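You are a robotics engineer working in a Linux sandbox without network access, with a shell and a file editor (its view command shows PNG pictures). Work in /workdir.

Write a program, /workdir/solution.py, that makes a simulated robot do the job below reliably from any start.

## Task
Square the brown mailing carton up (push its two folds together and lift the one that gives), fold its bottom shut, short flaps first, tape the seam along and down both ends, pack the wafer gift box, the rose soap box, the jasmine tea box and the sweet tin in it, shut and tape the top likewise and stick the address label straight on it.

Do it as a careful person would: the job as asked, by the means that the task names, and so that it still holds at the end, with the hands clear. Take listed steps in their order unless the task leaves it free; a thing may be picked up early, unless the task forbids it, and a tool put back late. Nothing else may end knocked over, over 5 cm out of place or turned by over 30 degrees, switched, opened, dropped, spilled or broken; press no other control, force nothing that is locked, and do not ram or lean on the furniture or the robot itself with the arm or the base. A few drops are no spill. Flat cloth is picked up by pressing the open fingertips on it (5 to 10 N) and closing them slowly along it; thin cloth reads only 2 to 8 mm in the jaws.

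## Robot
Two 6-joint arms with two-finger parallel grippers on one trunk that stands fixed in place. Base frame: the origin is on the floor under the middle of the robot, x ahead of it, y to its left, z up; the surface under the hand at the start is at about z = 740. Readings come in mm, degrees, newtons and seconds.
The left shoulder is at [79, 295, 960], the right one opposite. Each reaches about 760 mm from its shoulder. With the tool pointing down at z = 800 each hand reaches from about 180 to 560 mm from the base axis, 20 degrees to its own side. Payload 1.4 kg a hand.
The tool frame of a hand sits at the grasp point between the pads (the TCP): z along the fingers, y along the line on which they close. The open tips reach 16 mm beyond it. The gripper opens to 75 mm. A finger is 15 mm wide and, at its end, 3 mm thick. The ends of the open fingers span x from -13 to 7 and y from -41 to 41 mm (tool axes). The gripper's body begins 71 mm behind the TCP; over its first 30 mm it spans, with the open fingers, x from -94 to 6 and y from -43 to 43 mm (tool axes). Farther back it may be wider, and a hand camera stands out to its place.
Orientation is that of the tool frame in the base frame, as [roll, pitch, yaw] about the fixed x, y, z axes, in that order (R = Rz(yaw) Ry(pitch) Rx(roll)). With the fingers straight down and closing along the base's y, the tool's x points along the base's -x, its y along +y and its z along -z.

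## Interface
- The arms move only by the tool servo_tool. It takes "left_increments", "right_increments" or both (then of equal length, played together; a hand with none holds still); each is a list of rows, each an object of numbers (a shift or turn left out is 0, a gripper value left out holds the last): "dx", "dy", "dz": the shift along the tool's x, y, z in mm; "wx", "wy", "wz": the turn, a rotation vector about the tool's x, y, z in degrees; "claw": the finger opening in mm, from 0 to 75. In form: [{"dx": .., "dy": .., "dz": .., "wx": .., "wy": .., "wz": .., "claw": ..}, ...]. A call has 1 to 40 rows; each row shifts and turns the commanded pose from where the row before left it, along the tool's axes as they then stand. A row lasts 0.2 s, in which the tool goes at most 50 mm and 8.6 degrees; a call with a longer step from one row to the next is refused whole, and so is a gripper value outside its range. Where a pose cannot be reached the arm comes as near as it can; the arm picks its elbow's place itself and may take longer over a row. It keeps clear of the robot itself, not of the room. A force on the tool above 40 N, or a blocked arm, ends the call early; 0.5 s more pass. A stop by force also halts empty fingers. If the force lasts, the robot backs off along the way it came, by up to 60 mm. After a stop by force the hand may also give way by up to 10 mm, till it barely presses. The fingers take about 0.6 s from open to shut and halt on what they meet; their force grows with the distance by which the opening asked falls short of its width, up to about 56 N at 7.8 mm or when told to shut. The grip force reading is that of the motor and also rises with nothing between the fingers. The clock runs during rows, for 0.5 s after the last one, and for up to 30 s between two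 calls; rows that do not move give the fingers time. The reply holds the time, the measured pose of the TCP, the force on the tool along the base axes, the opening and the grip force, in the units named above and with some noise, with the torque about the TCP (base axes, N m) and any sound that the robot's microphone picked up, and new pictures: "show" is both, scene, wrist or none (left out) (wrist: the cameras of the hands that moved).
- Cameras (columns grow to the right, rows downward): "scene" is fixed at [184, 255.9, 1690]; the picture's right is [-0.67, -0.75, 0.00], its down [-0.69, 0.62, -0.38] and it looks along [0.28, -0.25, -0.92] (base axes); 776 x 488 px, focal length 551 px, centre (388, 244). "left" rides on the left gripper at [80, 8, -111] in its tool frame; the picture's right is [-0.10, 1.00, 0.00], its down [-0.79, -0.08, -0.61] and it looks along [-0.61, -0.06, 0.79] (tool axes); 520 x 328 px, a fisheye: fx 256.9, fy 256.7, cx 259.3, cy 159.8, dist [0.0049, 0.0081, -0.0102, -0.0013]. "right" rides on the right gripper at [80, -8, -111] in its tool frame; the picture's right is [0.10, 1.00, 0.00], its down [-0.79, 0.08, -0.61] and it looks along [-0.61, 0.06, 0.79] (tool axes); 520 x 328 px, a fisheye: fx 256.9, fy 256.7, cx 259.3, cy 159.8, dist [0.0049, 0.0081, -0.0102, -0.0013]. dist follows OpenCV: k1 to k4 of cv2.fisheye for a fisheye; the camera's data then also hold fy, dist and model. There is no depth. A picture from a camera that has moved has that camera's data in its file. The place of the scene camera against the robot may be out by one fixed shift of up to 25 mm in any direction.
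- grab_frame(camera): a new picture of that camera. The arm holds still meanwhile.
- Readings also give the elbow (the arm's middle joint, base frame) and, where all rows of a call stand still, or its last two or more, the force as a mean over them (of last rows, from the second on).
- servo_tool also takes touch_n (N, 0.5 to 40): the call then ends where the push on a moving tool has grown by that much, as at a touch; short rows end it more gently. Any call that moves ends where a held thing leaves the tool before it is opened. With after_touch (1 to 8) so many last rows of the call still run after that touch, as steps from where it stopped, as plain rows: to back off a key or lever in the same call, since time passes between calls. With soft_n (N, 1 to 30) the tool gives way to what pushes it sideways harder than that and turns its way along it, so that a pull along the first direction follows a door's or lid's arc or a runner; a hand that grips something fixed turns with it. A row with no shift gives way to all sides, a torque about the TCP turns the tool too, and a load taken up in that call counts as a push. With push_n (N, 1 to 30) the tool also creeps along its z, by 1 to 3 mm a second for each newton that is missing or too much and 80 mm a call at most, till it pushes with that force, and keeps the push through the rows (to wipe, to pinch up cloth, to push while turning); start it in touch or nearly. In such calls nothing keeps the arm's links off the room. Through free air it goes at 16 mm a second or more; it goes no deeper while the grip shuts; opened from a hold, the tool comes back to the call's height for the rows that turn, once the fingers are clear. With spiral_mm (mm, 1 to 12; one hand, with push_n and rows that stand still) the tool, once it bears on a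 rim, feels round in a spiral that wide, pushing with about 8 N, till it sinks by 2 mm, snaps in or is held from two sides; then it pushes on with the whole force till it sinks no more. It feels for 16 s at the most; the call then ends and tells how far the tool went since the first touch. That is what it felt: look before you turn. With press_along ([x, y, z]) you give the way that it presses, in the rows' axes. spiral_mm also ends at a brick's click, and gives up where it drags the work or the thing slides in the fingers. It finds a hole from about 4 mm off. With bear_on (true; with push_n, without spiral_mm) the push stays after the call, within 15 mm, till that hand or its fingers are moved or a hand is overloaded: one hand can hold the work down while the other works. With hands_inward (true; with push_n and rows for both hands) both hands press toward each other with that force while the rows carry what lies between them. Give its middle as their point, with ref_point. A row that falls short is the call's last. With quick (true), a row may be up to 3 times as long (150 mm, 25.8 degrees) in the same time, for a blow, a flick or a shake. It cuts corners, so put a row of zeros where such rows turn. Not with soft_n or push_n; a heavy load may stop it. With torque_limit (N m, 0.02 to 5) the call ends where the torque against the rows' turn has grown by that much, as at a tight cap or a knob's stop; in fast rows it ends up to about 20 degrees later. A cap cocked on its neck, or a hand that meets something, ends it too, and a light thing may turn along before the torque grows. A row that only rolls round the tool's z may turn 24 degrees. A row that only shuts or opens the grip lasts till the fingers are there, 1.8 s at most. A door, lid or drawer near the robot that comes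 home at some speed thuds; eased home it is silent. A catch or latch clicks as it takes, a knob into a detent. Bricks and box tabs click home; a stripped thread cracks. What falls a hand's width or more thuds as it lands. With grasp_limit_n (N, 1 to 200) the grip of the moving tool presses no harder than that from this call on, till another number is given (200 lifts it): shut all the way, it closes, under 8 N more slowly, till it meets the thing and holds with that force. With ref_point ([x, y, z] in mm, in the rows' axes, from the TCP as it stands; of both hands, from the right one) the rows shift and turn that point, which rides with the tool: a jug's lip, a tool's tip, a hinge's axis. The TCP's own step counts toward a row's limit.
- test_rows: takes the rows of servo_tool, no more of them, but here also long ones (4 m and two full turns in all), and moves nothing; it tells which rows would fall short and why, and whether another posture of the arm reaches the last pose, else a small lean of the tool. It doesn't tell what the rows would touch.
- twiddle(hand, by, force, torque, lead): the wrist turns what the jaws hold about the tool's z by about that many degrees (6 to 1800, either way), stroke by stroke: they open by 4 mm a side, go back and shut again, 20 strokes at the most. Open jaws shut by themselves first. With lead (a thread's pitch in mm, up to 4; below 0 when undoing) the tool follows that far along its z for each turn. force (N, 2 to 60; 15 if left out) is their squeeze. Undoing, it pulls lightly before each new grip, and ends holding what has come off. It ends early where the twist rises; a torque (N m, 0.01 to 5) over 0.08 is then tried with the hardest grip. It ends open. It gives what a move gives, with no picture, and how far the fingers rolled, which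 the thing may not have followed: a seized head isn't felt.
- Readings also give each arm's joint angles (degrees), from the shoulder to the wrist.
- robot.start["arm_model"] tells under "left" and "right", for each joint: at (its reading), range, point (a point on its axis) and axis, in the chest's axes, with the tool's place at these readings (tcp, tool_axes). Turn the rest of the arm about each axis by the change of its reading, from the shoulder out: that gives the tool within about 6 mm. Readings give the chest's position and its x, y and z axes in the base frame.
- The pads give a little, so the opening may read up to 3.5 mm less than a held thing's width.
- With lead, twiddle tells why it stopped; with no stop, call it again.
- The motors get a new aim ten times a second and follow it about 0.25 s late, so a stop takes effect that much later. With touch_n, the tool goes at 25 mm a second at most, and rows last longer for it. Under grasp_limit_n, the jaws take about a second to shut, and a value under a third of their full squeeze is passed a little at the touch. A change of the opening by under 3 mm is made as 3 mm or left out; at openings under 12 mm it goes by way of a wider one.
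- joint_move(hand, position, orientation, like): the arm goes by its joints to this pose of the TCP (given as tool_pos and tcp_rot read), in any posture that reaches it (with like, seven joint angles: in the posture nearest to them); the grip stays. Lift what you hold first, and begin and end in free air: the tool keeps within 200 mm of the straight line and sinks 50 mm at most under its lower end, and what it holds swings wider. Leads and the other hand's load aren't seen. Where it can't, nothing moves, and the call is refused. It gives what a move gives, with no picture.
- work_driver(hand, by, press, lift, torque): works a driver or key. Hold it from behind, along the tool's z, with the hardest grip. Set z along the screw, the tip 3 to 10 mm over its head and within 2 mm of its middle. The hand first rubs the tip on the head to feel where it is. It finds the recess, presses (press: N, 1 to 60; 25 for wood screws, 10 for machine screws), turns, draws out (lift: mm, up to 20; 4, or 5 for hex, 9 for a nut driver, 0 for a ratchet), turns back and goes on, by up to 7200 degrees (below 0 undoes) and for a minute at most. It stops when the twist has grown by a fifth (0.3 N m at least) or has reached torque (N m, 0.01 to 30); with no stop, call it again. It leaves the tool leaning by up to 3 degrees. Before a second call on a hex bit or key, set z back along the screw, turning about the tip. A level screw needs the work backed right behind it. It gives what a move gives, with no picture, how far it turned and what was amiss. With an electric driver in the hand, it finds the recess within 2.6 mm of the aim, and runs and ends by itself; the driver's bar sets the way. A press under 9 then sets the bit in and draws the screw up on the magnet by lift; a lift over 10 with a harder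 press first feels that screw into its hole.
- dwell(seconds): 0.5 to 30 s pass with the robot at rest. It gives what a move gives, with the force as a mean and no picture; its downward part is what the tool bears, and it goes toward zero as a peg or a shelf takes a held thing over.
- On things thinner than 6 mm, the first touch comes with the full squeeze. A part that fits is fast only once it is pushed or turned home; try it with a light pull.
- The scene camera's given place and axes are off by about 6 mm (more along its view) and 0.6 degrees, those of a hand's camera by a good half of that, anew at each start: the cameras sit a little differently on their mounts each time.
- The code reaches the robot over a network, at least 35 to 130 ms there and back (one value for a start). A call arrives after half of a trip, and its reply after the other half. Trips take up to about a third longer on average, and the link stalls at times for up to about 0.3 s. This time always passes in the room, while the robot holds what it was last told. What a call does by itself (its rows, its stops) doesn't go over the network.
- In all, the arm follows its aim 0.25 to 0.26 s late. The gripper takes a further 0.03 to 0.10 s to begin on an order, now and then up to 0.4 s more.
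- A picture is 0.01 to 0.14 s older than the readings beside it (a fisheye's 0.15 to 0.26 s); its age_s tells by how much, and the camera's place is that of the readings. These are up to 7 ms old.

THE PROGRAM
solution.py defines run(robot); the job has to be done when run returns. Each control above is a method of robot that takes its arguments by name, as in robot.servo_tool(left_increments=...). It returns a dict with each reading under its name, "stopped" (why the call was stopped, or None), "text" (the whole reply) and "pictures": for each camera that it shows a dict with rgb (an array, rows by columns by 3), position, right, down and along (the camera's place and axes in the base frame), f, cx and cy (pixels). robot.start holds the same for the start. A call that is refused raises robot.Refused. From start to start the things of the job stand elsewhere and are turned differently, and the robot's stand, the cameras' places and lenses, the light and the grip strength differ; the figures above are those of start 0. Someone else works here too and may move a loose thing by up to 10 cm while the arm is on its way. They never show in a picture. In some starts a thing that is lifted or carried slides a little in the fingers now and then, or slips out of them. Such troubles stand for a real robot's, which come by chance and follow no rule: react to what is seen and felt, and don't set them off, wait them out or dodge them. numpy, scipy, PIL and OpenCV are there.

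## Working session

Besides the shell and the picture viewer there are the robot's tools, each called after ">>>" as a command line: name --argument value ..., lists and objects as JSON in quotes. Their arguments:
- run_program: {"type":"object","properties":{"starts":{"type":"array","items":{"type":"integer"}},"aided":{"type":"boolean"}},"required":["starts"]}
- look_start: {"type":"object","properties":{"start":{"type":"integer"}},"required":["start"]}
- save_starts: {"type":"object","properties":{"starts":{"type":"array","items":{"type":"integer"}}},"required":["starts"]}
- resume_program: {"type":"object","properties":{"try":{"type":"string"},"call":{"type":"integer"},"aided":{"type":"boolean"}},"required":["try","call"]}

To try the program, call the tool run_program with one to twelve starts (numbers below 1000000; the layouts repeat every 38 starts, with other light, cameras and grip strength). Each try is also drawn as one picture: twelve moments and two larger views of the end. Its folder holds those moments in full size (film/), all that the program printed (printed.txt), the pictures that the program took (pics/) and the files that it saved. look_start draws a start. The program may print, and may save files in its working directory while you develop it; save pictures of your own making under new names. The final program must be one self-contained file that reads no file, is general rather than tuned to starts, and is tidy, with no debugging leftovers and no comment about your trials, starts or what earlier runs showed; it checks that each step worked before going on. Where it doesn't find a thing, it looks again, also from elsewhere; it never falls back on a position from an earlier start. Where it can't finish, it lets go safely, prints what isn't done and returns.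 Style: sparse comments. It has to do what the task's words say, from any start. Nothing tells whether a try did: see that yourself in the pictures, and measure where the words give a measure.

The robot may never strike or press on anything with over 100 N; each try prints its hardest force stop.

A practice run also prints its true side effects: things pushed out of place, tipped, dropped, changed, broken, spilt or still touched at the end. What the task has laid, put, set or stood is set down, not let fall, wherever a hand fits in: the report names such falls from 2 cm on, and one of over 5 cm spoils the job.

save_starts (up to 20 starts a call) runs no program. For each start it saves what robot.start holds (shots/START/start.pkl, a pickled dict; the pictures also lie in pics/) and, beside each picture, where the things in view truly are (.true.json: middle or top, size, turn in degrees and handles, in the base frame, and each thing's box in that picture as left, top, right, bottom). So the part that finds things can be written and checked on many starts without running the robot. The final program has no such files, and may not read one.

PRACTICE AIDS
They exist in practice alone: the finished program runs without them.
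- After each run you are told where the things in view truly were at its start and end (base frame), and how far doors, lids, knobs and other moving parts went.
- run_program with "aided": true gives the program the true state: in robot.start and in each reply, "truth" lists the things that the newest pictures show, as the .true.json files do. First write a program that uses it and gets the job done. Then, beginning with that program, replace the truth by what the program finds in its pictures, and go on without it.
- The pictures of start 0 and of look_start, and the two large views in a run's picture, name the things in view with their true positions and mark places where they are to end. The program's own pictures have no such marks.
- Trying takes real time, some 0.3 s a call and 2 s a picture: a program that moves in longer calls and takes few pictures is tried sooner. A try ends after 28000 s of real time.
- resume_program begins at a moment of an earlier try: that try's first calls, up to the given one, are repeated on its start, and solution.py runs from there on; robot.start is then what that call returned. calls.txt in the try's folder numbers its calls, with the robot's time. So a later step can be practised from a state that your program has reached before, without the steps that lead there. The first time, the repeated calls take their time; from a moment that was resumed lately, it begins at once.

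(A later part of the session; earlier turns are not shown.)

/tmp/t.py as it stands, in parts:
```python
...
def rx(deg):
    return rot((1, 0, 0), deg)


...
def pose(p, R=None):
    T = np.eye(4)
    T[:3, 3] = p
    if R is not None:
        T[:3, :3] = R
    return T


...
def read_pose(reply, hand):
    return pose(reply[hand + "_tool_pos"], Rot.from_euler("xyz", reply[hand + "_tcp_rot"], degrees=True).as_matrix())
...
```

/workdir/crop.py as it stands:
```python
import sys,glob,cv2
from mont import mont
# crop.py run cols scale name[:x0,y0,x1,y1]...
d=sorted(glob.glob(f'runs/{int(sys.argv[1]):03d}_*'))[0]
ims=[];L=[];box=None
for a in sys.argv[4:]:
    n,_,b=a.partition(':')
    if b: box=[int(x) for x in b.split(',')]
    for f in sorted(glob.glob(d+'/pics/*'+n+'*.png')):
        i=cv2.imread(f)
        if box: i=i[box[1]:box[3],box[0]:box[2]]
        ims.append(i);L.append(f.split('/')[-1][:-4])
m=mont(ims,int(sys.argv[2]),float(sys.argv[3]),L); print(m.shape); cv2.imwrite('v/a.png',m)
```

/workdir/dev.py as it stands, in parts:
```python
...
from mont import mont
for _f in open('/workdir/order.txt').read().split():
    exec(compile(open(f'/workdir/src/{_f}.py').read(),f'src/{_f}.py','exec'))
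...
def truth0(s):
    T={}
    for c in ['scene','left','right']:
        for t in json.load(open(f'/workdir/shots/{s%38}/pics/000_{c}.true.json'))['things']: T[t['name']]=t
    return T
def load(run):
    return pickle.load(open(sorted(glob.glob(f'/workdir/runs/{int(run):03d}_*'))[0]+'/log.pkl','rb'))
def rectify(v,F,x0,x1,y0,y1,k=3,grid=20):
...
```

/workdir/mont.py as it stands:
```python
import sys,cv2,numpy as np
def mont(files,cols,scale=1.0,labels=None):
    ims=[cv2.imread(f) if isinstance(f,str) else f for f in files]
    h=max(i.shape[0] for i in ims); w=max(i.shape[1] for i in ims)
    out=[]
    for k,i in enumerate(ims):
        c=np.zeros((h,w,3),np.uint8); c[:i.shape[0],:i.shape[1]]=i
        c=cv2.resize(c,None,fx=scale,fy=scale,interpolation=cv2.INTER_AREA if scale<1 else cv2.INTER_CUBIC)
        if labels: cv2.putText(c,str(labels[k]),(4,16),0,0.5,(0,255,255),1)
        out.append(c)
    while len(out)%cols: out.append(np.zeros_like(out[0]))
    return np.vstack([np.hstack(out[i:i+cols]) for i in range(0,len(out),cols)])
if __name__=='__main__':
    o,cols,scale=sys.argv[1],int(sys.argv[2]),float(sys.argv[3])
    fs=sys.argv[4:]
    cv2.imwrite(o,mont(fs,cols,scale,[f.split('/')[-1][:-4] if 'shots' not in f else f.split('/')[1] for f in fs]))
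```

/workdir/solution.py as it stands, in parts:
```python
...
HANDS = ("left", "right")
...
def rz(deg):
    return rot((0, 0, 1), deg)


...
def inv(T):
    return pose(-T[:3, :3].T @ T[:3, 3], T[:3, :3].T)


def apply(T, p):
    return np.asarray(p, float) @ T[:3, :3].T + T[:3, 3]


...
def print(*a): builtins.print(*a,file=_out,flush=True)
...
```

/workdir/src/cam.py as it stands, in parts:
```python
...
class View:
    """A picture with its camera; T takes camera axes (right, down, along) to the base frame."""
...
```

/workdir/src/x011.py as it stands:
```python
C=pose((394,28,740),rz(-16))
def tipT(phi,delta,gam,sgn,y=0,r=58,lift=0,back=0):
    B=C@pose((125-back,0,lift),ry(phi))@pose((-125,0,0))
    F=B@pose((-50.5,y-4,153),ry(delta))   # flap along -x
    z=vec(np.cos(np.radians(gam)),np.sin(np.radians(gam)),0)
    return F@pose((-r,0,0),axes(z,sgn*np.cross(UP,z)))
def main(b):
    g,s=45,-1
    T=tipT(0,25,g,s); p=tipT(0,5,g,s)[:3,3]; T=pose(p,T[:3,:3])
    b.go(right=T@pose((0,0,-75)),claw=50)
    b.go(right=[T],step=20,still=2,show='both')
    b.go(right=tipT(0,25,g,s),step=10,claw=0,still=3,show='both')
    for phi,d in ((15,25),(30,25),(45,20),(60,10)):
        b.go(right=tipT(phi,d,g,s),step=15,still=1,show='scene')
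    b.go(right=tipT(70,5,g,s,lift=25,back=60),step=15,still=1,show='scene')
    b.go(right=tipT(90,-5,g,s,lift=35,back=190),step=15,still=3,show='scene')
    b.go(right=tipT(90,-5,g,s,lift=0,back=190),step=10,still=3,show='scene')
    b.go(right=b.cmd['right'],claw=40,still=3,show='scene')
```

>>> resume_program --try "019_start0" --call 72 --aided true

```text
start 0: the program ran to its end; ended at 142 s after 4 calls; force stops 0; side effects: parcel right bottom is still touched; picture: runs/020_start0/film.png
truly, at the start (base frame, mm): wafer gift box middle [612.0, 263.0, 757.0], turned 159.0 degrees; brown mailing carton inside top [342.0, 15.0, 818.0], turned -107.0 degrees; rose soap box middle [601.0, -78.0, 755.0], turned -165.0 degrees; jasmine tea box middle [581.0, 135.0, 759.0], turned 31.0 degrees; sweet tin middle [616.0, 22.0, 757.0], turned 54.0 degrees; address label middle [376.0, 350.0, 815.0], turned -86.0 degrees; brown mailing carton back wall middle [340.0, -141.0, 751.0], turned to 178.0 degrees (shut 90.0, open 0.0); brown mailing carton back bottom flap middle [255.0, -115.0, 751.0], turned to 0.0 degrees (shut 90.0, open 0.0); label feeder middle [402.0, 352.0, 777.0], turned -86.0 degrees; brown mailing carton back top flap middle [425.0, -167.0, 751.0], turned to 0.0 degrees (shut 90.0, open 0.0); brown mailing carton front bottom flap middle [300.0, 28.0, 742.0], turned to 0.0 degrees (shut 90.0, open 0.0); brown mailing carton left wall middle [394.0, 31.0, 748.0], turned to 2.0 degrees (shut 90.0, open 0.0); brown mailing carton left bottom flap middle [312.0, 56.0, 748.0], turned to 0.0 degrees (shut 90.0, open 0.0); brown mailing carton front top flap middle [470.0, -24.0, 742.0], turned to 0.0 degrees (shut 90.0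, open 0.0); brown mailing carton left top flap middle [475.0, 6.0, 748.0], turned to 0.0 degrees (shut 90.0, open 0.0); red tape gun middle [500.0, -383.0, 769.0], turned 11.0 degrees
truly, at the end (base frame, mm): brown mailing carton middle [347.0, 49.0, 866.0], turned -101.0 degrees; wafer gift box middle [612.0, 263.0, 757.0], turned 159.0 degrees; brown mailing carton inside top [422.0, 34.0, 911.0], turned -101.0 degrees; rose soap box middle [601.0, -78.0, 755.0], turned -165.0 degrees; jasmine tea box middle [608.0, 164.0, 759.0], turned 8.0 degrees; sweet tin middle [616.0, 22.0, 757.0], turned 54.0 degrees; address label middle [376.0, 350.0, 815.0], turned -86.0 degrees; brown mailing carton right bottom flap middle [400.0, -75.0, 951.0], turned to -1.0 degrees (shut 90.0, open 0.0); brown mailing carton right wall middle [400.0, -75.0, 866.0], turned to 86.8 degrees (shut 90.0, open 0.0); brown mailing carton front bottom flap middle [348.0, 49.0, 955.0], turned to 1.0 degrees (shut 90.0, open 0.0); brown mailing carton back bottom flap middle [500.0, 10.0, 955.0], turned to -5.6 degrees (shut 90.0, open 0.0); red tape gun middle [373.0, -256.0, 769.0], turned 63.0 degrees; brown mailing carton back wall middle [496.0, 11.0, 866.0], turned to 93.2 degrees (shut 90.0, open 0.0); brown mailing carton right top flap middle [400.0, -75.0, 782.0], turned to 0.0 degrees (shut 90.0, open 0.0); brown mailing carton left bottom flap middle [443.0, 135.0, 951.0], turned to 0.0 degrees (shut 90.0, open 0.0); brown mailing carton front top flap middle [346.0, 49.0, 778.0], turned to -1.4 degrees (shut 90.0, open 0.0)
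truly, parts that move: brown mailing carton back wall turns from 90 (shut) to 0 (open) degrees: 178 at the start, 92.1 to 178 on the way, 93.2 at the end; brown mailing carton back bottom flap turns from 90 (shut) to 0 (open) degrees: 0 at the start, -5.6 to 0 on the way, -5.6 at the end; brown mailing carton back top flap turns from 90 (shut) to 0 (open) degrees: 0 at the start, 0 to 3 on the way, 3 at the end; brown mailing carton front bottom flap turns from 90 (shut) to 0 (open) degrees: 0 at the start, 0 to 1 on the way, 1 at the end; brown mailing carton left wall turns from 90 (shut) to 0 (open) degrees: 2 at the start, 2 to 2 on the way, 2 at the end; brown mailing carton left bottom flap turns from 90 (shut) to 0 (open) degrees: 0 at the start, 0 to 0 on the way, 0 at the end; brown mailing carton front top flap turns from 90 (shut) to 0 (open) degrees: 0 at the start, -1.4 to 2.2 on the way, -1.4 at the end; brown mailing carton left top flap turns from 90 (shut) to 0 (open) degrees: 0 at the start, 0 to 0 on the way, 0 at the end
```

```bash
cd /workdir && grep -v '  l t' runs/020_start0/out.txt| sed 's/TRUTH.*red tape gun//' | grep -v '^left\|^right\|^chest' | cut -c1-200; python3 crop.py 20 4 1.2 left:40,0,330,240
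```

```text
!! unreachable right 4 7 (array([ 6.1, 74.7, 13.8, 87.7, 89.2, 51.2]), np.float64(-16.444704666318557))
  TEXT None ['right hand out of reach, approached as far as the arm can: row 3 (row 3: joint 4 at its end (1 is at the shoulder); short by 4.0 mm and 0.0 degrees)']
#73  r t 138.0 [ 524.7 -158.5  853.8] err [-30.8  33.2  -8.3] [ 1.6  3.6 11.5] F [-4.1 -0.7 -1.1] op 0.0
    ', [373.0, -256.0, 769.0], 63.0, 0)]
!! unreachable right 4 7 (array([ 5.7, 74.6, 13.8, 87.8, 89.1, 50.7]), np.float64(-13.80344264053889))
  TEXT None ['right hand out of reach, approached as far as the arm can: row 1 (row 1: joint 4 at its end (1 is at the shoulder); short by 6.0 mm and 0.0 degrees)']
#74  r t 138.8 [ 525.9 -160.8  851.2] err [-29.6  30.9 -10.9] [ 1.7  3.6 11.5] F [ 1.2  0.5 -0.1] op 0.0
    ', [373.0, -256.0, 769.0], 63.0, 0)]
!! unreachable right 5 8 (array([ 3.7, 74.1, 13.8, 88.4, 89. , 48.7]), np.float64(-5.843180951175384))
  TEXT None ['right hand out of reach, approached as far as the arm can: row 3 (row 3: joint 4 at its end (1 is at the shoulder); short by 8.0 mm and 0.0 degrees)']
#75  r t 140.0 [ 537.4 -176.   851.9] err [-18.1  15.7 -10.2] [ 1.8  1.9 11.5] F [ 2.3  0.3 -0.7] op 0.0
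    ', [373.0, -256.0, 769.0], 63.0, 0)]
!! unreachable right 0 9 (array([ 8.1, 73.5, 14.6, 88. , 89.3, 53.2]), np.float64(-2.992969025282946))
#76  r t 142.2 [ 516.3 -229.8  846.6] err [-29.2  11.9 -15.5] [ 1.4  7.4 11.2] F [ 6.2  0.7 -0.1] op 0.0
    ', [373.0, -256.0, 769.0], 63.0, 0)]
t: 142.2
[{'name': 'red tape gun', 'centre': [373.0, -256.0, 769.0], 'size': [307.0, 125.0, 58.0], 'yaw': 63.0, 'tilt': 0, 'foot_top_z': [740.0, 798.0], 'handles': [[346.0, -347.0, 769.0]]}]
(576, 1392, 3)
```

View /workdir/v/a.png

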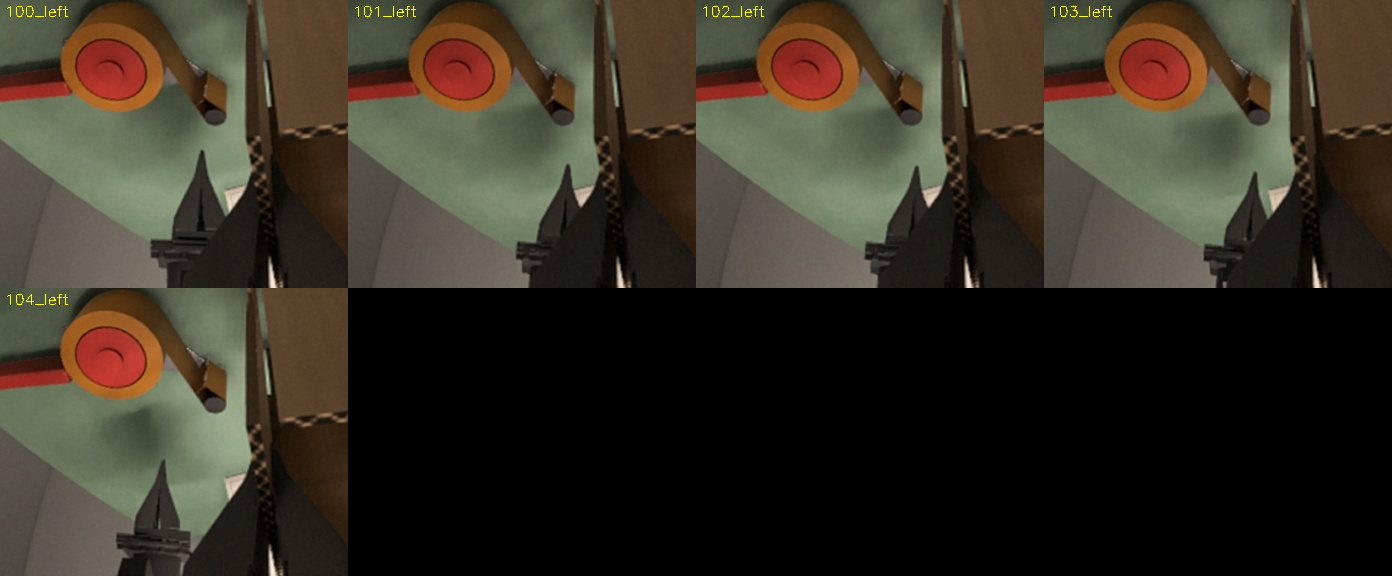

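```bash
cd /workdir
python3 - <<'E'
from dev import *
L=load(17)
ims=[]
for i in (42,54,56):
    r=L[i]; v=View(r['pictures']['left']); T=read_pose(r,'right')
    F=T@pose((0,0,0),rx(90))
    ims.append(rectify(v,F,-130,130,-260,40,1.8,20))
cv2.imwrite('v/a.png',(255*(mont(ims,3)/255)**.5).astype(np.uint8))
E
```

```text
(no output)
```

View /workdir/v/a.png

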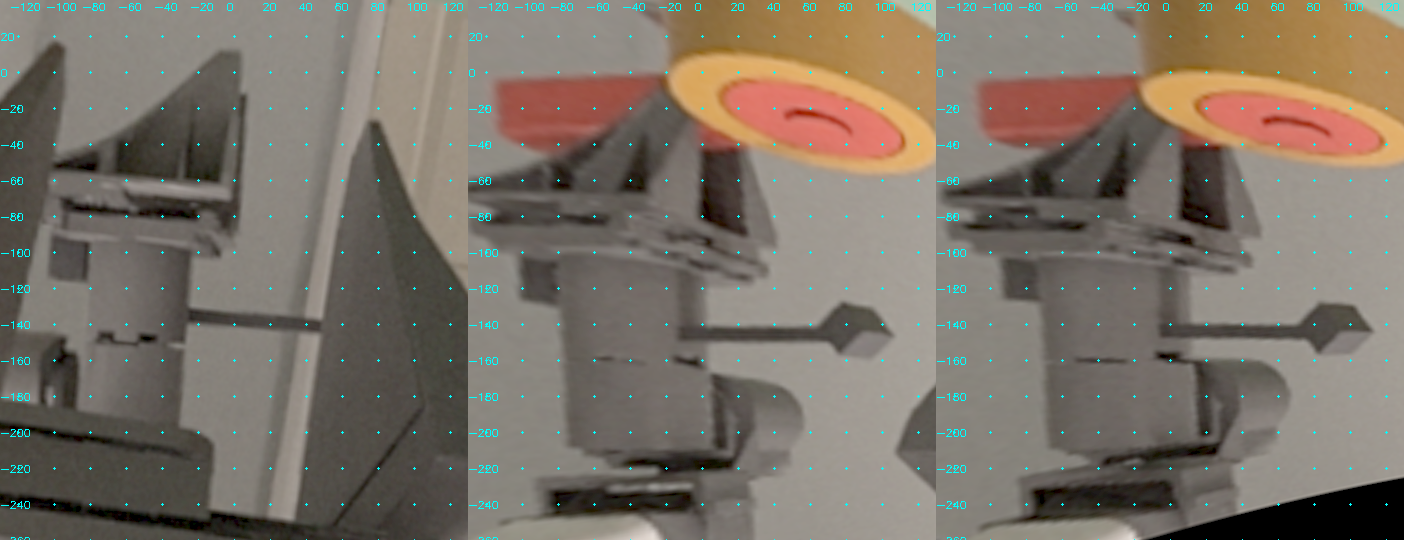

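```bash
cd /workdir && for r in 004 007; do sed -n '/finally: pickle/,$p' runs/${r}_start0/solution.py | tail -n +2; done; grep -v TRUTH runs/007_start0/out.txt | head -12 | cut -c1-150; python3 - <<'E'
from dev import *
T=truth0(35); F=pose((428,-3,740),rz(-4))
for n,t in T.items():
    if 'carton' in n: print(n[21:],apply(inv(F),t.get('centre') or t['top']),apply(inv(F),t['pivot']) if 'pivot' in t else '')
E
```

```text
def main(b):
    yaw=-17.3; C=pose((385,2,740),rz(yaw))   # x away, y left
    def P(x,y,z,R): return C@pose((x,y,z),R)
    def tip(x,y,z,R): return P(x,y,z,R)@pose((3,0,-16))
    RL=rx(-40)@DOWN; RR=rx(40)@DOWN
    b.go(tip(0,125,60,RL),tip(0,-275,60,RR),claw=0,still=2)
    b.go(tip(0,125,20,RL),tip(0,-275,20,RR),still=2,show='both')
    for z in (10,5,0,-5,-10,-15,0):
        b.go(tip(0,125,z,RL),tip(0,-275,z,RR),still=2,tag='z%d'%z)
    for d in (15,25,35,45):
        b.go(tip(0,125-d,0,RL),tip(0,-275+d,0,RR),still=2,step=5,tag='d%d'%d,show='scene' if d>30 else 'none')
    b.pic('left','right')
    for a in (10,20,35,50,70,90):
        y=-105-150*np.cos(np.radians(a)); z=150*np.sin(np.radians(a))
        b.go(tip(0,90,0,RL),tip(0,y+20,z-10,RR),still=2,step=10,tag='a%d'%a,show='scene')
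    b.pic('left','right')
    b.go(right=tip(0,-250,130,RR),step=10,still=5,show='scene')
    b.r.dwell(seconds=5); b.pic('scene')
def main(b):
    yaw=-18; C=pose((388,11,740),rz(yaw))   # x away, y left
    def P(x,y,z,R): return C@pose((x,y,z),R)
    def tip(x,y,z,R): return P(x,y,z,R)@pose((3,0,-16))
    RL=rx(-40)@DOWN; RR=rx(40)@DOWN
    def arc(a,d=32):
        c=vec(0,-105-150*np.cos(np.radians(a)),3+150*np.sin(np.radians(a)))
        l=90-a/2   # bisector, from vertical
        l2=max(l-10,20)
        n=vec(0,np.sin(np.radians(l2)),-np.cos(np.radians(l2)))
        return tip(*(c+n*d),ry(-10)@rx(l2)@DOWN)
    b.go(right=[arc(78,10)],step=10,still=2,claw=44,show='scene')
    b.go(right=[arc(85),arc(95)],step=10,still=2,show='both')
    b.go(left=[tip(0,140,20,RL),tip(0,260,140,ry(-30)@RL)],step=30,still=2,show='scene')
    b.go(right=[arc(a) for a in (110,125)],step=10,still=2,show='scene')
    b.go(right=[arc(a,28) for a in (135,145)],step=10,still=2,show='scene')
    b.go(right=[arc(a,15) for a in (135,120,105,90)]+[arc(85,-30)],step=10,still=2,show='scene')
    b.note(b.r.dwell(seconds=10)); b.pic('scene')
#21  r t 27.9 [ 340.2 -122.8  895.7] err [ 0.3 -2.1  2.2] [ 0.2  0.2 -0.3] F [ 1.5 -2.   1.5] op 44.2
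#22  r t 30.2 [356.  -63.5 887.1] err [-1.2  3.1  8.9] [ 2.  -0.3  0.3] F [-2.9 -2.9  2.8] op 44.5
#23  l t 33.0 [461.5 270.5 886.8] err [-1.7 -0.3 -2.3] [0.1 0.5 0.1] F [ 1.2  0.4 -1.1] op 0.0
#24  r t 35.6 [383.1   4.  865.2] err [ 4.6  4.1 15.1] [ 2.3 -1.3  0.4] F [-2.1 -3.2  4.5] op 44.2
#25  r t 37.8 [403.2  50.2 862.6] err [13.7 16.6 45.6] [ 6.4 -3.9  0.5] F [-2.9 -5.8 11.7] op 44.5
#26  r t 43.1 [ 337.7 -125.   927. ] err [-0.3  1.3 -1.2] [-0.2  0.2 -0.2] F [ 0.9  1.  -0.8] op 44.2
inside [-45.1  -0.1  78. ] 
back bottom flap [ -89.8 -149.6   11. ] [ -51.7 -150.    11. ]
back wall [  -1.5 -150.5   11. ] [  -2.2 -255.8    9. ]
front bottom flap [-89.2  -0.2   2. ] [-51.1  -0.6   2. ]
left bottom flap [-85.3  30.1   8. ] [-46.2  29.9   8. ]
left wall [-0.1 30.1  8. ] [ -0.9 -45.2   9. ]
back top flap [  87.8 -151.2   11. ] [  49.6 -150.9   11. ]
front top flap [88.3 -0.8  2. ] [50.2 -0.5  2. ]
left top flap [85.2 29.   8. ] [47.1 29.4  8. ]
```

```bash
cd /workdir && mkdir -p old && cp -r src old/ && cp xb.py old/ && rm src/x011.py src/x1.py src/xbot.py && cat > src/base.py <<'E'
"""Makes up a mailing carton, packs it, tapes it and labels it."""
from itertools import product

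import cv2
import numpy as np
from scipy import ndimage
from scipy.optimize import least_squares
from scipy.sparse.csgraph import dijkstra
from scipy.spatial.transform import Rotation

LEFT, RIGHT = HANDS = ("left", "right")
OTHER = {LEFT: RIGHT, RIGHT: LEFT}
SIDE = {LEFT: 1.0, RIGHT: -1.0}
UP = np.array([0.0, 0.0, 1.0])
DOWN = np.diag([-1.0, 1.0, -1.0])
TABLE = 740.0


class Trouble(Exception):
    """A step did not work out."""


class Slipped(Trouble):
    """The held thing left the fingers."""


# ---------------------------------------------------------------- geometry

def vec(*a):
    return np.array(a, float)


def norm(v):
    return np.linalg.norm(v, axis=-1)


def unit(v):
    v = np.asarray(v, float)
    return v / np.maximum(norm(v), 1e-12)[..., None]


def cos(deg):
    return np.cos(np.radians(deg))


def sin(deg):
    return np.sin(np.radians(deg))


def atan(y, x):
    return np.degrees(np.arctan2(y, x))


def wrap(a, period=360.0):
    return (a + period / 2) % period - period / 2


def spin(axis, deg):
    i, j = (axis + 1) % 3, (axis + 2) % 3
    R = np.zeros(np.shape(deg) + (3, 3))
    R[..., axis, axis] = 1
    R[..., i, i] = R[..., j, j] = cos(deg)
    R[..., j, i] = sin(deg)
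    R[..., i, j] = -R[..., j, i]
    return R


def rx(deg):
    return spin(0, deg)


def ry(deg):
    return spin(1, deg)


def rz(deg):
    return spin(2, deg)


def turned(w):
    return Rotation.from_rotvec(np.radians(w)).as_matrix()


def rotvec(R):
    return np.degrees(Rotation.from_matrix(R).as_rotvec())


def pose(p=(0, 0, 0), R=np.eye(3)):
    T = np.zeros(np.broadcast_shapes(np.shape(p)[:-1], R.shape[:-2]) + (4, 4))
    T[..., :3, :3], T[..., :3, 3], T[..., 3, 3] = R, p, 1
    return T


def inv(T):
    return np.linalg.inv(T)


def apply(T, p):
    return np.asarray(p, float) @ T[:3, :3].T + T[:3, 3]


def shifted(T, d):
    return pose(d) @ T


def raised(T, height):
    return shifted(T, UP * height)


def about(p, R):
    return pose(p, R) @ pose(-np.asarray(p, float))


def heading(T):
    return atan(T[1, 0], T[0, 0])


def placed(x, y, yaw):
    return pose((x, y, TABLE), rz(yaw))


def blend(A, B, s):
    s = np.asarray(s, float)[..., None]
    return pose(A[:3, 3] * (1 - s) + B[:3, 3] * s, A[:3, :3] @ turned(rotvec(A[:3, :3].T @ B[:3, :3]) * s))


def apart(A, B):
    return norm(A[:3, 3] - B[:3, 3]), norm(rotvec(A[:3, :3].T @ B[:3, :3]))


def axes(z, x):
    """Tool axes with the fingers along z and the camera's side as near to x as may be."""
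    z = unit(z)
    x = unit(np.asarray(x, float) - z * np.dot(x, z))
    return np.column_stack([x, np.cross(z, x), z])


def down(yaw=0.0, lean=0.0, roll=0.0):
    """Fingers down, the camera behind them as seen along yaw; the tips lean ahead and roll to the left."""
    return rz(yaw) @ ry(-lean) @ rx(roll) @ DOWN


def tips(p, R):
    """The tool pose that has the middle between the fingertips at p."""
    return pose(p, R) @ pose((2, 0, -16))


# ---------------------------------------------------------------- arm model

UPPER, FORE, WRIST = 264.0, float(np.hypot(245, 60)), 74.0
FORE_BEND = atan(60, 245)
TOOL = vec(44, 0, 166.3)
Q_LOW = vec(-147, -87, 22, -87, 3, -117)
Q_HIGH = vec(147, 117, 174, 87, 177, 117)
STIFFNESS = vec(80, 80, 80, 10, 10, 10) * 1000 * np.pi / 180


def chain(hand, q):
    """Tool pose, and the place and axis of each joint."""
    q1, q2, q3, q4, q5, q6 = np.moveaxis(np.asarray(q, float), -1, 0)
    R1 = rz(q1)
    base = vec(60, 300 * SIDE[hand], 960) + 0 * R1[..., 0]
    shoulder = base + 20 * R1[..., 0]
    elbow = shoulder + UPPER * (R1 @ ry(q2))[..., 2]
    wrist = elbow + FORE * (R1 @ ry(q2 + q3 - FORE_BEND))[..., 2]
    R4 = R1 @ ry(q2 + q3 + q4 - 180)
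    cross = wrist - WRIST * R4[..., 2]
    R = R4 @ rx(90 - q5) @ rz(-q6) @ DOWN
    places = np.stack([base, shoulder, elbow, wrist, cross, cross], -2)
    turns = np.stack([R1[..., 2], R1[..., 1], R1[..., 1], R1[..., 1], -R4[..., 0], R[..., 2]], -2)
    return pose(cross + R @ TOOL, R), places, turns


def solve(hand, T):
    """Joint angles for poses, and by how many degrees they stay inside their ranges."""
    T = np.asarray(T)
    R = T[..., :3, :3]
    x, y, z = np.moveaxis(T[..., :3, 3] - R @ TOOL - vec(60, 300 * SIDE[hand], 960), -1, 0)
    q1 = atan(y, x)
    M = rz(-q1) @ R @ DOWN
    roll = np.degrees(np.arcsin(np.clip(-M[..., 1, 2], -1, 1)))
    pitch = wrap(atan(M[..., 0, 2], M[..., 2, 2]) + 60) - 60
    r, z = np.hypot(x, y) - 20 + WRIST * sin(pitch), z + WRIST * cos(pitch)
    reach = np.hypot(r, z)
    bend = np.degrees(np.arccos(np.clip((reach ** 2 - UPPER ** 2 - FORE ** 2) / (2 * UPPER * FORE), -1, 1)))
    q2 = atan(r, z) - atan(FORE * sin(bend), UPPER + FORE * cos(bend))
    q3 = bend + FORE_BEND
    q = np.stack([q1, q2, q3, pitch + 180 - q2 - q3, 90 - roll, -atan(M[..., 1, 0], M[..., 1, 1])], -1)
    return q, np.minimum(np.minimum(q - Q_LOW, Q_HIGH - q).min(-1), (UPPER + FORE - 3 - reach) * 0.7)


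def wind_up(hand, q, force, at):
    """How far the soft joints must be led for the tool to exert a force at one of its points."""
    T, places, turns = chain(hand, q)
    point = T[..., :3, 3] + T[..., :3, :3] @ np.asarray(at, float)
    return (turns * np.cross(point[..., None, :] - places, np.asarray(force, float))).sum(-1) / STIFFNESS


def pressing(hand, T, force, at=(-2, 0, 14)):
    q = solve(hand, T)[0]
    return chain(hand, q + wind_up(hand, q, force, at))[0]


def read_pose(reply, hand):
    R = Rotation.from_euler("xyz", reply[hand + "_tcp_rot"], degrees=True).as_matrix()
    return pose(reply[hand + "_tool_pos"], R)
E
cat > src/room.py <<'E'


# ---------------------------------------------------------------- clearance

def block(T, low, high):
    low, high = vec(*low), vec(*high)
    return T @ pose((low + high) / 2), np.abs(high - low) / 2


def block_gap(solid, points):
    d = np.abs(apply(inv(solid[0]), points)) - solid[1]
    return norm(np.maximum(d, 0)) + np.minimum(d.max(-1), 0)


def hand_balls(hand, opening):
    h, c = opening / 2, 8 * SIDE[hand]
    half = vec((-2, h + 2, 11, 5), (-5, h + 2, 0, 7), (-2, h + 3, -15, 8), (-22, h + 2, -15, 8), (-5, h + 6, -35, 11),
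               (-42, h + 2, -36, 11), (-10, h + 8, -58, 15), (-75, h, -58, 16), (-18, 22, -80, 23), (-72, 22, -80, 23))
    middle = vec((-44, 0, -120, 32), (-44, 0, -175, 36), (20, c, -128, 9), (55, c, -128, 9), (88, c, -123, 19))
    return np.vstack([half, half * vec(1, -1, 1, 1), middle])


def arm_balls(hand, q, on_tool):
    """Middles and radii of balls that cover an arm and what rides on its tool."""
    T, places, turns = chain(hand, q)
    shoulder, elbow, wrist, cross = (places[..., i, :] for i in (1, 2, 3, 4))
    knee = elbow + 55 * np.cross(unit(wrist - elbow), turns[..., 2, :])
    ahead = -turns[..., 4, :]
    links = [(cross + 65 * ahead, 36), (wrist + 45 * ahead, 38), (wrist, 42), (elbow, 55)]
    links += [(wrist + (knee - wrist) * s, 38) for s in (0.2, 0.4, 0.6, 0.8)]
    links += [(shoulder + (elbow - shoulder) * s, 52) for s in (0.0, 0.35, 0.7)]
    tool = np.einsum("...ij,nj->...ni", T[..., :3, :3], on_tool[:, :3]) + T[..., None, :3, 3]
    return (np.concatenate([tool, np.stack([p for p, _ in links], -2)], -2),
            np.concatenate([on_tool[:, 3], [r for _, r in links]]))


class Room:
    """What the arms must keep clear of."""

    def __init__(self):
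        self.solids = {"table": [block(pose(), (100, -1200, 500), (1500, 1200, TABLE))],
                       "robot": [block(pose(), (-300, -395, 700), (178, 395, 895)),
                                 block(pose(), (-300, -170, 700), (40, 170, 1800))]}

    def gap(self, points, radii, skip=()):
        least = np.full(points.shape[:-2], 1e3)
        for name, solids in self.solids.items():
            if name not in skip:
                for solid in solids:
                    least = np.minimum(least, (block_gap(solid, points) - radii).min(-1))
        return least


def balls_gap(a, b):
    d = norm(a[0][..., :, None, :] - b[0][..., None, :, :]) - a[1][:, None] - b[1]
    return d.min((-1, -2))


def find_route(start, goal, gap, margin):
    """Joint waypoints from start to goal that keep the margin as well as the two ends allow."""
    scale = vec(7, 7, 6, 4.5, 3.5, 2.5)
    ends = np.array([start, goal])
    given = gap(ends) - 2

    def free(q):
        needed = (given + 0.12 * norm((q[:, None] - ends) * scale)).min(1)
        return gap(q) >= np.minimum(needed, margin)

    def linked(a, b):
        return free(np.linspace(a, b, int(norm((a - b) * scale) / 14) + 3)).all()

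    if linked(start, goal):
        return [start, goal]
    rng = np.random.default_rng(0)
    for spread in (22, 35, 55):
        along = np.clip(rng.uniform(-0.3, 1.3, (500, 1)), 0, 1)
        q = start + (goal - start) * along + rng.normal(size=(500, 6)) * rng.uniform(0.15, 1, (500, 1)) * spread
        q = np.clip(q, Q_LOW + 4, Q_HIGH - 4)
        nodes = np.vstack([ends, q[free(q)][:200]])
        cost = norm((nodes[:, None] - nodes) * scale) + 15
        checked = set()
        for _ in range(500):
            length, before = dijkstra(cost, indices=0, return_predecessors=True)
            if not np.isfinite(length[1]):
                break
            way = [1]
            while way[0]:
                way.insert(0, before[way[0]])
            for i, j in zip(way, way[1:]):
                if (i, j) not in checked and not linked(nodes[i], nodes[j]):
                    cost[i, j] = cost[j, i] = 0
                    break
                checked.add((i, j))
            else:
                return list(nodes[way])
    return None
E
cat > src/arms.py <<'E'


# ---------------------------------------------------------------- moving

class Arms:
    """Turns poses into servo rows, and keeps track of what each hand was told and holds."""

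    def __init__(self, robot, room):
        self.robot, self.room, self.reading = robot, room, robot.start
        self.aim = {h: self.at(h) for h in HANDS}
        self.sent = dict(self.aim)
        self.load = {h: None for h in HANDS}
        self.adrift = set()

    def at(self, hand):
        return read_pose(self.reading, hand)

    def opening(self, hand):
        return self.reading[hand + "_opening"]

    def force(self, hand):
        return vec(*(self.reading.get(hand + "_mean force") or self.reading[hand + "_contact_force"]))

    def balls(self, hand, q=None, opening=None, held=None):
        on_tool = hand_balls(hand, self.opening(hand) if opening is None else opening)
        held = held or self.load[hand]
        if held:
            on_tool = np.vstack([on_tool, held["balls"]])
        return arm_balls(hand, solve(hand, self.at(hand))[0] if q is None else q, on_tool)

    def ease(self, hand, poses, skip=(), opening=None, held=None, other=True):
        """How comfortably a hand can take these poses: spare degrees, or half the spare millimetres."""
        q, spare = solve(hand, np.reshape(poses, (-1, 4, 4)))
        if spare.min() < -15:
            return spare.min() - 50
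        balls = self.balls(hand, q, opening, held)
        gap = self.room.gap(*balls, skip).min()
        if other:
            gap = min(gap, balls_gap(balls, self.balls(OTHER[hand])).min() - 10)
        return min(spare.min(), gap / 2)

    def command(self, hand, T):
        q = solve(hand, T)[0]
        if self.load[hand]:
            q = q + wind_up(hand, q, UP * self.load[hand]["weight"], self.load[hand]["middle"])
        return chain(hand, np.clip(q, Q_LOW, Q_HIGH))[0]

    def move(self, paths, speed=200, claw=None, rest=0, turn=40, **options):
        """Leads the hands together through their waypoints, at speed mm and turn degrees a second."""
        paths = {h: np.reshape(p, (-1, 4, 4)) for h, p in paths.items()}
        track = {h: [self.sent[h]] for h in paths}
        for k in range(max(map(len, paths.values()))):
            goal = {h: self.command(h, p[min(k, len(p) - 1)]) for h, p in paths.items()}
            steps = [np.divide(apart(track[h][-1], goal[h]), (speed * 0.2, turn * 0.2)) for h in paths]
            n = max(1, int(np.ceil(np.max(steps))))
            for h in paths:
                track[h] += list(blend(track[h][-1], goal[h], np.arange(1, n + 1) / n))
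        for h in paths:
            track[h] += track[h][-1:] * rest
            self.aim[h] = paths[h][-1]
        claw = claw if isinstance(claw, dict) else dict.fromkeys(paths, claw)
        for first in range(0, len(track[h]) - 1, 40):
            if not self.send({h: t[first:first + 41] for h, t in track.items()}, claw, options):
                return False
        return True

    def send(self, track, claw, options):
        rows = {}
        for h, poses in track.items():
            steps = inv(np.array(poses[:-1])) @ np.array(poses[1:])
            values = np.hstack([steps[:, :3, 3], rotvec(steps[:, :3, :3])]).tolist()
            grip = {} if claw.get(h) is None else {"claw": float(claw[h])}
            rows[h + "_increments"] = [dict(zip(("dx", "dy", "dz", "wx", "wy", "wz"), v), **grip) for v in values]
        self.reading = reply = self.robot.servo_tool(**rows, **options)
        if not reply["stopped"] and "out of reach" not in reply["text"]:
            self.sent.update({h: poses[-1] for h, poses in track.items()})
            return True
        for h in track:
            self.sent[h] = self.aim[h] = self.at(h)
            if "commanded pose is now the measured one" not in reply["text"]:
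                self.adrift.add(h)
        if "touch_n" in options and "touch" in (reply["stopped"] or ""):
            return False
        raise Trouble(reply["stopped"] or "a pose was out of reach")

    def go(self, hand, path, **options):
        return self.move({hand: path}, **options)

    def grip(self, hand, opening, **options):
        self.go(hand, self.aim[hand], claw=opening, **options)
        return self.opening(hand)

    def settle(self, hand, T, within=1.5):
        """Goes to a pose and works off what friction leaves of the way."""
        self.go(hand, T, speed=100, rest=1)
        for _ in range(2):
            miss = T[:3, 3] - self.at(hand)[:3, 3]
            if norm(miss) > within:
                self.go(hand, shifted(self.aim[hand], np.clip(miss, -8, 8)), rest=1)

    def travel(self, hand, T, skip=(), margin=22, claw=None, rest=0):
        """Goes to a pose by a way that keeps clear of everything."""
        start, (goal, spare) = solve(hand, self.aim[hand])[0], solve(hand, T)
        if spare < -3:
            raise Trouble("the %s hand cannot reach its place" % hand)
        other = self.balls(OTHER[hand])
        opening = max(self.opening(hand), claw or 0)

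        def gap(q):
            balls = self.balls(hand, q, opening)
            return np.minimum(self.room.gap(*balls, skip), balls_gap(balls, other) - 10)

        way = find_route(start, goal, gap, margin) or find_route(start, goal, gap, margin / 3)
        if way is None:
            raise Trouble("there is no clear way for the %s hand" % hand)
        fine = chain(hand, np.vstack([np.linspace(a, b, int(np.abs(a - b).max() * 2) + 2)
                                      for a, b in zip(way, way[1:])]))[0]
        steps = inv(fine[:-1]) @ fine[1:]
        pace = (36, 7) if self.load[hand] else (44, 7.6)
        rows = np.cumsum(np.maximum(norm(steps[:, :3, 3]) / pace[0], norm(rotvec(steps[:, :3, :3])) / pace[1]))
        marks = np.searchsorted(rows, np.linspace(0, rows[-1], int(rows[-1]) + 2)[1:-1])
        self.go(hand, [*fine[marks + 1], T], speed=248, turn=42.5, claw=claw, rest=rest)


def best(options, rate, what):
    """The option that rates highest; it must rate above zero."""
    score, choice = max(((rate(o), o) for o in options), key=lambda pair: pair[0])
    if score < -4:
        raise Trouble("no room or reach to " + what)
    return choice
E
cat > src/dbg.py <<'E'

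import pickle,builtins,base64,traceback,time,copy
_out=open('out.txt','w')
def print(*a): builtins.print(*a,file=_out,flush=True)
np.set_printoptions(precision=1,suppress=True,linewidth=170)
STATE=None
TRUTH={}
def short(n): return n.replace('brown mailing carton','c')
class Proxy:
    def __init__(s,r):
        s.r=r; s.start=r.start; s.Refused=r.Refused; s.log=[]; s.job=None; s.quiet=False
    def snap(s):
        j=s.job
        if j is None: return None
        return copy.deepcopy({n:{k:v for k,v in o.__dict__.items() if k not in('robot','room','arms','eyes','reading')} for n,o in parts(j).items()})
    def note(s,r):
        s.log.append(dict(r))
        if r.get('pictures') and r.get('truth'):
            f={short(t['name']):t for t in r['truth']}; TRUTH.update(f)
            for t in f.values(): t['call']=len(s.log)-1
            print('    T',' '.join('%s=%d'%(''.join(w[0] for w in n.split()[1:]),t['now']) for n,t in sorted(f.items()) if 'now' in t),*['%s %s %s %s;'%(n[:8],np.int_(t.get('centre',t.get('top'))),t.get('yaw'),t.get('tilt','')) for n,t in f.items() if n in WATCH])
    def __getattr__(s,name):
        def call(**k):
            if s.log and s.log[-1] is not None: s.log[-1].setdefault('state',s.snap())
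            r=getattr(s.r,name)(**k)
            if name=='servo_tool':
                st=[f.name for f in traceback.extract_stack() if f.name not in('call','send','move','go','run','main','<lambda>','attempt')][-2:]
                for h in HANDS:
                    if h+'_increments' in k:
                        print('#%d'%len(s.log),'/'.join(st),h[0],'t',r['t'],np.int_(np.round(r[h+'_tool_pos'])),'e',np.int_(np.round(vec(*r[h+'_tool_pos'])-s.job.arms.aim[h][:3,3])),'F',vec(*(r.get(h+'_mean force') or r[h+'_contact_force'])),'op',r[h+'_opening'])
            extra=[l[:220] for l in r['text'].split('\n') if l and not l.startswith(('left_','right_','chest','t:','left joints','right joints','stops so far')) and 'png' not in l]
            if extra: print('  TEXT',extra)
            s.note(r)
            return r
        return call
WATCH=['c','c inside','red tape gun']
def parts(j): return dict(job=j,**{n:getattr(j,n) for n in('arms','room','eyes') if hasattr(j,n)})
def mark(name):
    P.log[-1]['state']=P.snap(); print('=== %s at call %d%s'%(name,len(P.log)-1,'' if 't' in P.log[-1] else ' (no readings)'))
def pic(*cams):
    for c in cams: P.grab_frame(camera=c)
def run(robot):
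    global P
    P=Proxy(robot)
    st=pickle.loads(base64.b64decode(STATE)) if STATE else None
    if st: P.log=[None]*st['n']; P.start=dict(st['reading'],**robot.start); TRUTH.update(st['truth'])
    P.note(P.start)
    j=P.job=Job(P)
    if st:
        for n,o in parts(j).items(): o.__dict__.update(st['state'].get(n,{}))
    try: main(j)
    except Exception: print(traceback.format_exc()[-1500:])
    finally:
        mark('end'); pickle.dump(P.log,open('log.pkl','wb'))
E
cat > xb.py <<'E'
import sys,pickle,glob,base64,os
src=''.join(open(f'src/{f}.py').read() for f in open('order.txt').read().split()+['dbg','x'])
if len(sys.argv)>1:
    d=[x for x in sorted(glob.glob('runs/*')) if x.split('/')[1].startswith('%03d_'%int(sys.argv[1]))][0]; n=int(sys.argv[2])
    L=pickle.load(open(d+'/log.pkl','rb'))
    rd=[r for r in L[:n+1] if r and 'left_tool_pos' in r][-1]
    truth={t['name'].replace('brown mailing carton','c'):t for r in L[:n+1] if r and r.get('pictures') for t in r.get('truth') or []}
    st=dict(n=n,state=L[n]['state'],truth=truth,reading={k:v for k,v in rd.items() if k not in('pictures','state','truth')})
    src=src.replace('STATE=None','STATE=%r'%base64.b64encode(pickle.dumps(st)).decode()); print('resume',d,'t',rd['t'])
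compile(src,'solution.py','exec')
open('solution.py','w').write(src)
E
echo "base cam room arms" > order.txt; python3 - <<'E'
from dev import *
import time
r=pickle.load(open('shots/0/start.pkl','rb'))
class R: start=r
A=Arms(R,Room())
q,s=solve(RIGHT,A.at(RIGHT)); print(q,s,chain(RIGHT,q)[0][:3,3])
t=time.time(); print(A.ease(RIGHT,[A.at(RIGHT)]*5),time.time()-t)
A.room.solids['c']=[block(placed(400,-250,20),(-100,-75,0),(100,75,250))]
g=solve(RIGHT,pose((400,-480,800),down(80)))[0]
o=A.balls(LEFT)
def gap(q):
    b=A.balls(RIGHT,q); return np.minimum(A.room.gap(*b),balls_gap(b,o)-10)
t=time.time(); print(gap(np.array([q,g])),find_route(q,g,gap,22),time.time()-t)
E
```

```text
[34.3 21.6 84.6 73.3 90.1 34.2] 13.65455782046196 [322.4 -90.9 954.1]
6.5 0.001241922378540039
[13. 13.] None 0.13213300704956055
```

```bash
cd /workdir && sed -i 's/for s in (0.0, 0.35, 0.7)\]/for s in (0.25, 0.5, 0.75)]/; s/block(pose(), (-300, -170, 700), (40, 170, 1800))\]}/block(pose(), (-300, -170, 700), (0, 170, 1800))]}/' src/room.py && python3 - <<'E'
from dev import *
import time
r=pickle.load(open('shots/0/start.pkl','rb'))
class R: start=r
A=Arms(R,Room())
q,s=solve(RIGHT,A.at(RIGHT))
A.room.solids['c']=[block(placed(400,-250,20),(-100,-75,0),(100,75,250))]
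g=solve(RIGHT,pose((400,-480,800),down(80)))[0]
o=A.balls(LEFT)
def gap(q):
    b=A.balls(RIGHT,q); return np.minimum(A.room.gap(*b),balls_gap(b,o)-10)
t=time.time(); print(gap(np.array([q,g])),find_route(q,g,gap,22),time.time()-t)
# top views of some layouts
ims=[]
for s in (3,12,15,20,24,5,33,37):
    r=pickle.load(open(f'shots/{s}/start.pkl','rb')); v=View(r['pictures']['scene'])
    ims.append(rectify(v,placed(0,0,-90),-500,750,100,950,0.3,100))
cv2.imwrite('v/a.png',mont(ims,4,1,[3,12,15,20,24,5,33,37]))
E
```

```text
[30.1 41.4] [array([34.3, 21.6, 84.6, 73.3, 90.1, 34.2]), array([ 24.6,  14.6,  80.1,  51.8,  80.1, -10.3]), array([ -3.1,  15.7,  82.2,  39.3,  79.9, -59.5]), array([-23.5,  32.8,  98.4,  40.8,  97.5, -92.3]), array([ -21.5,   33.1,  104.6,   42.3,   90. , -101.5])] 2.492067813873291
```

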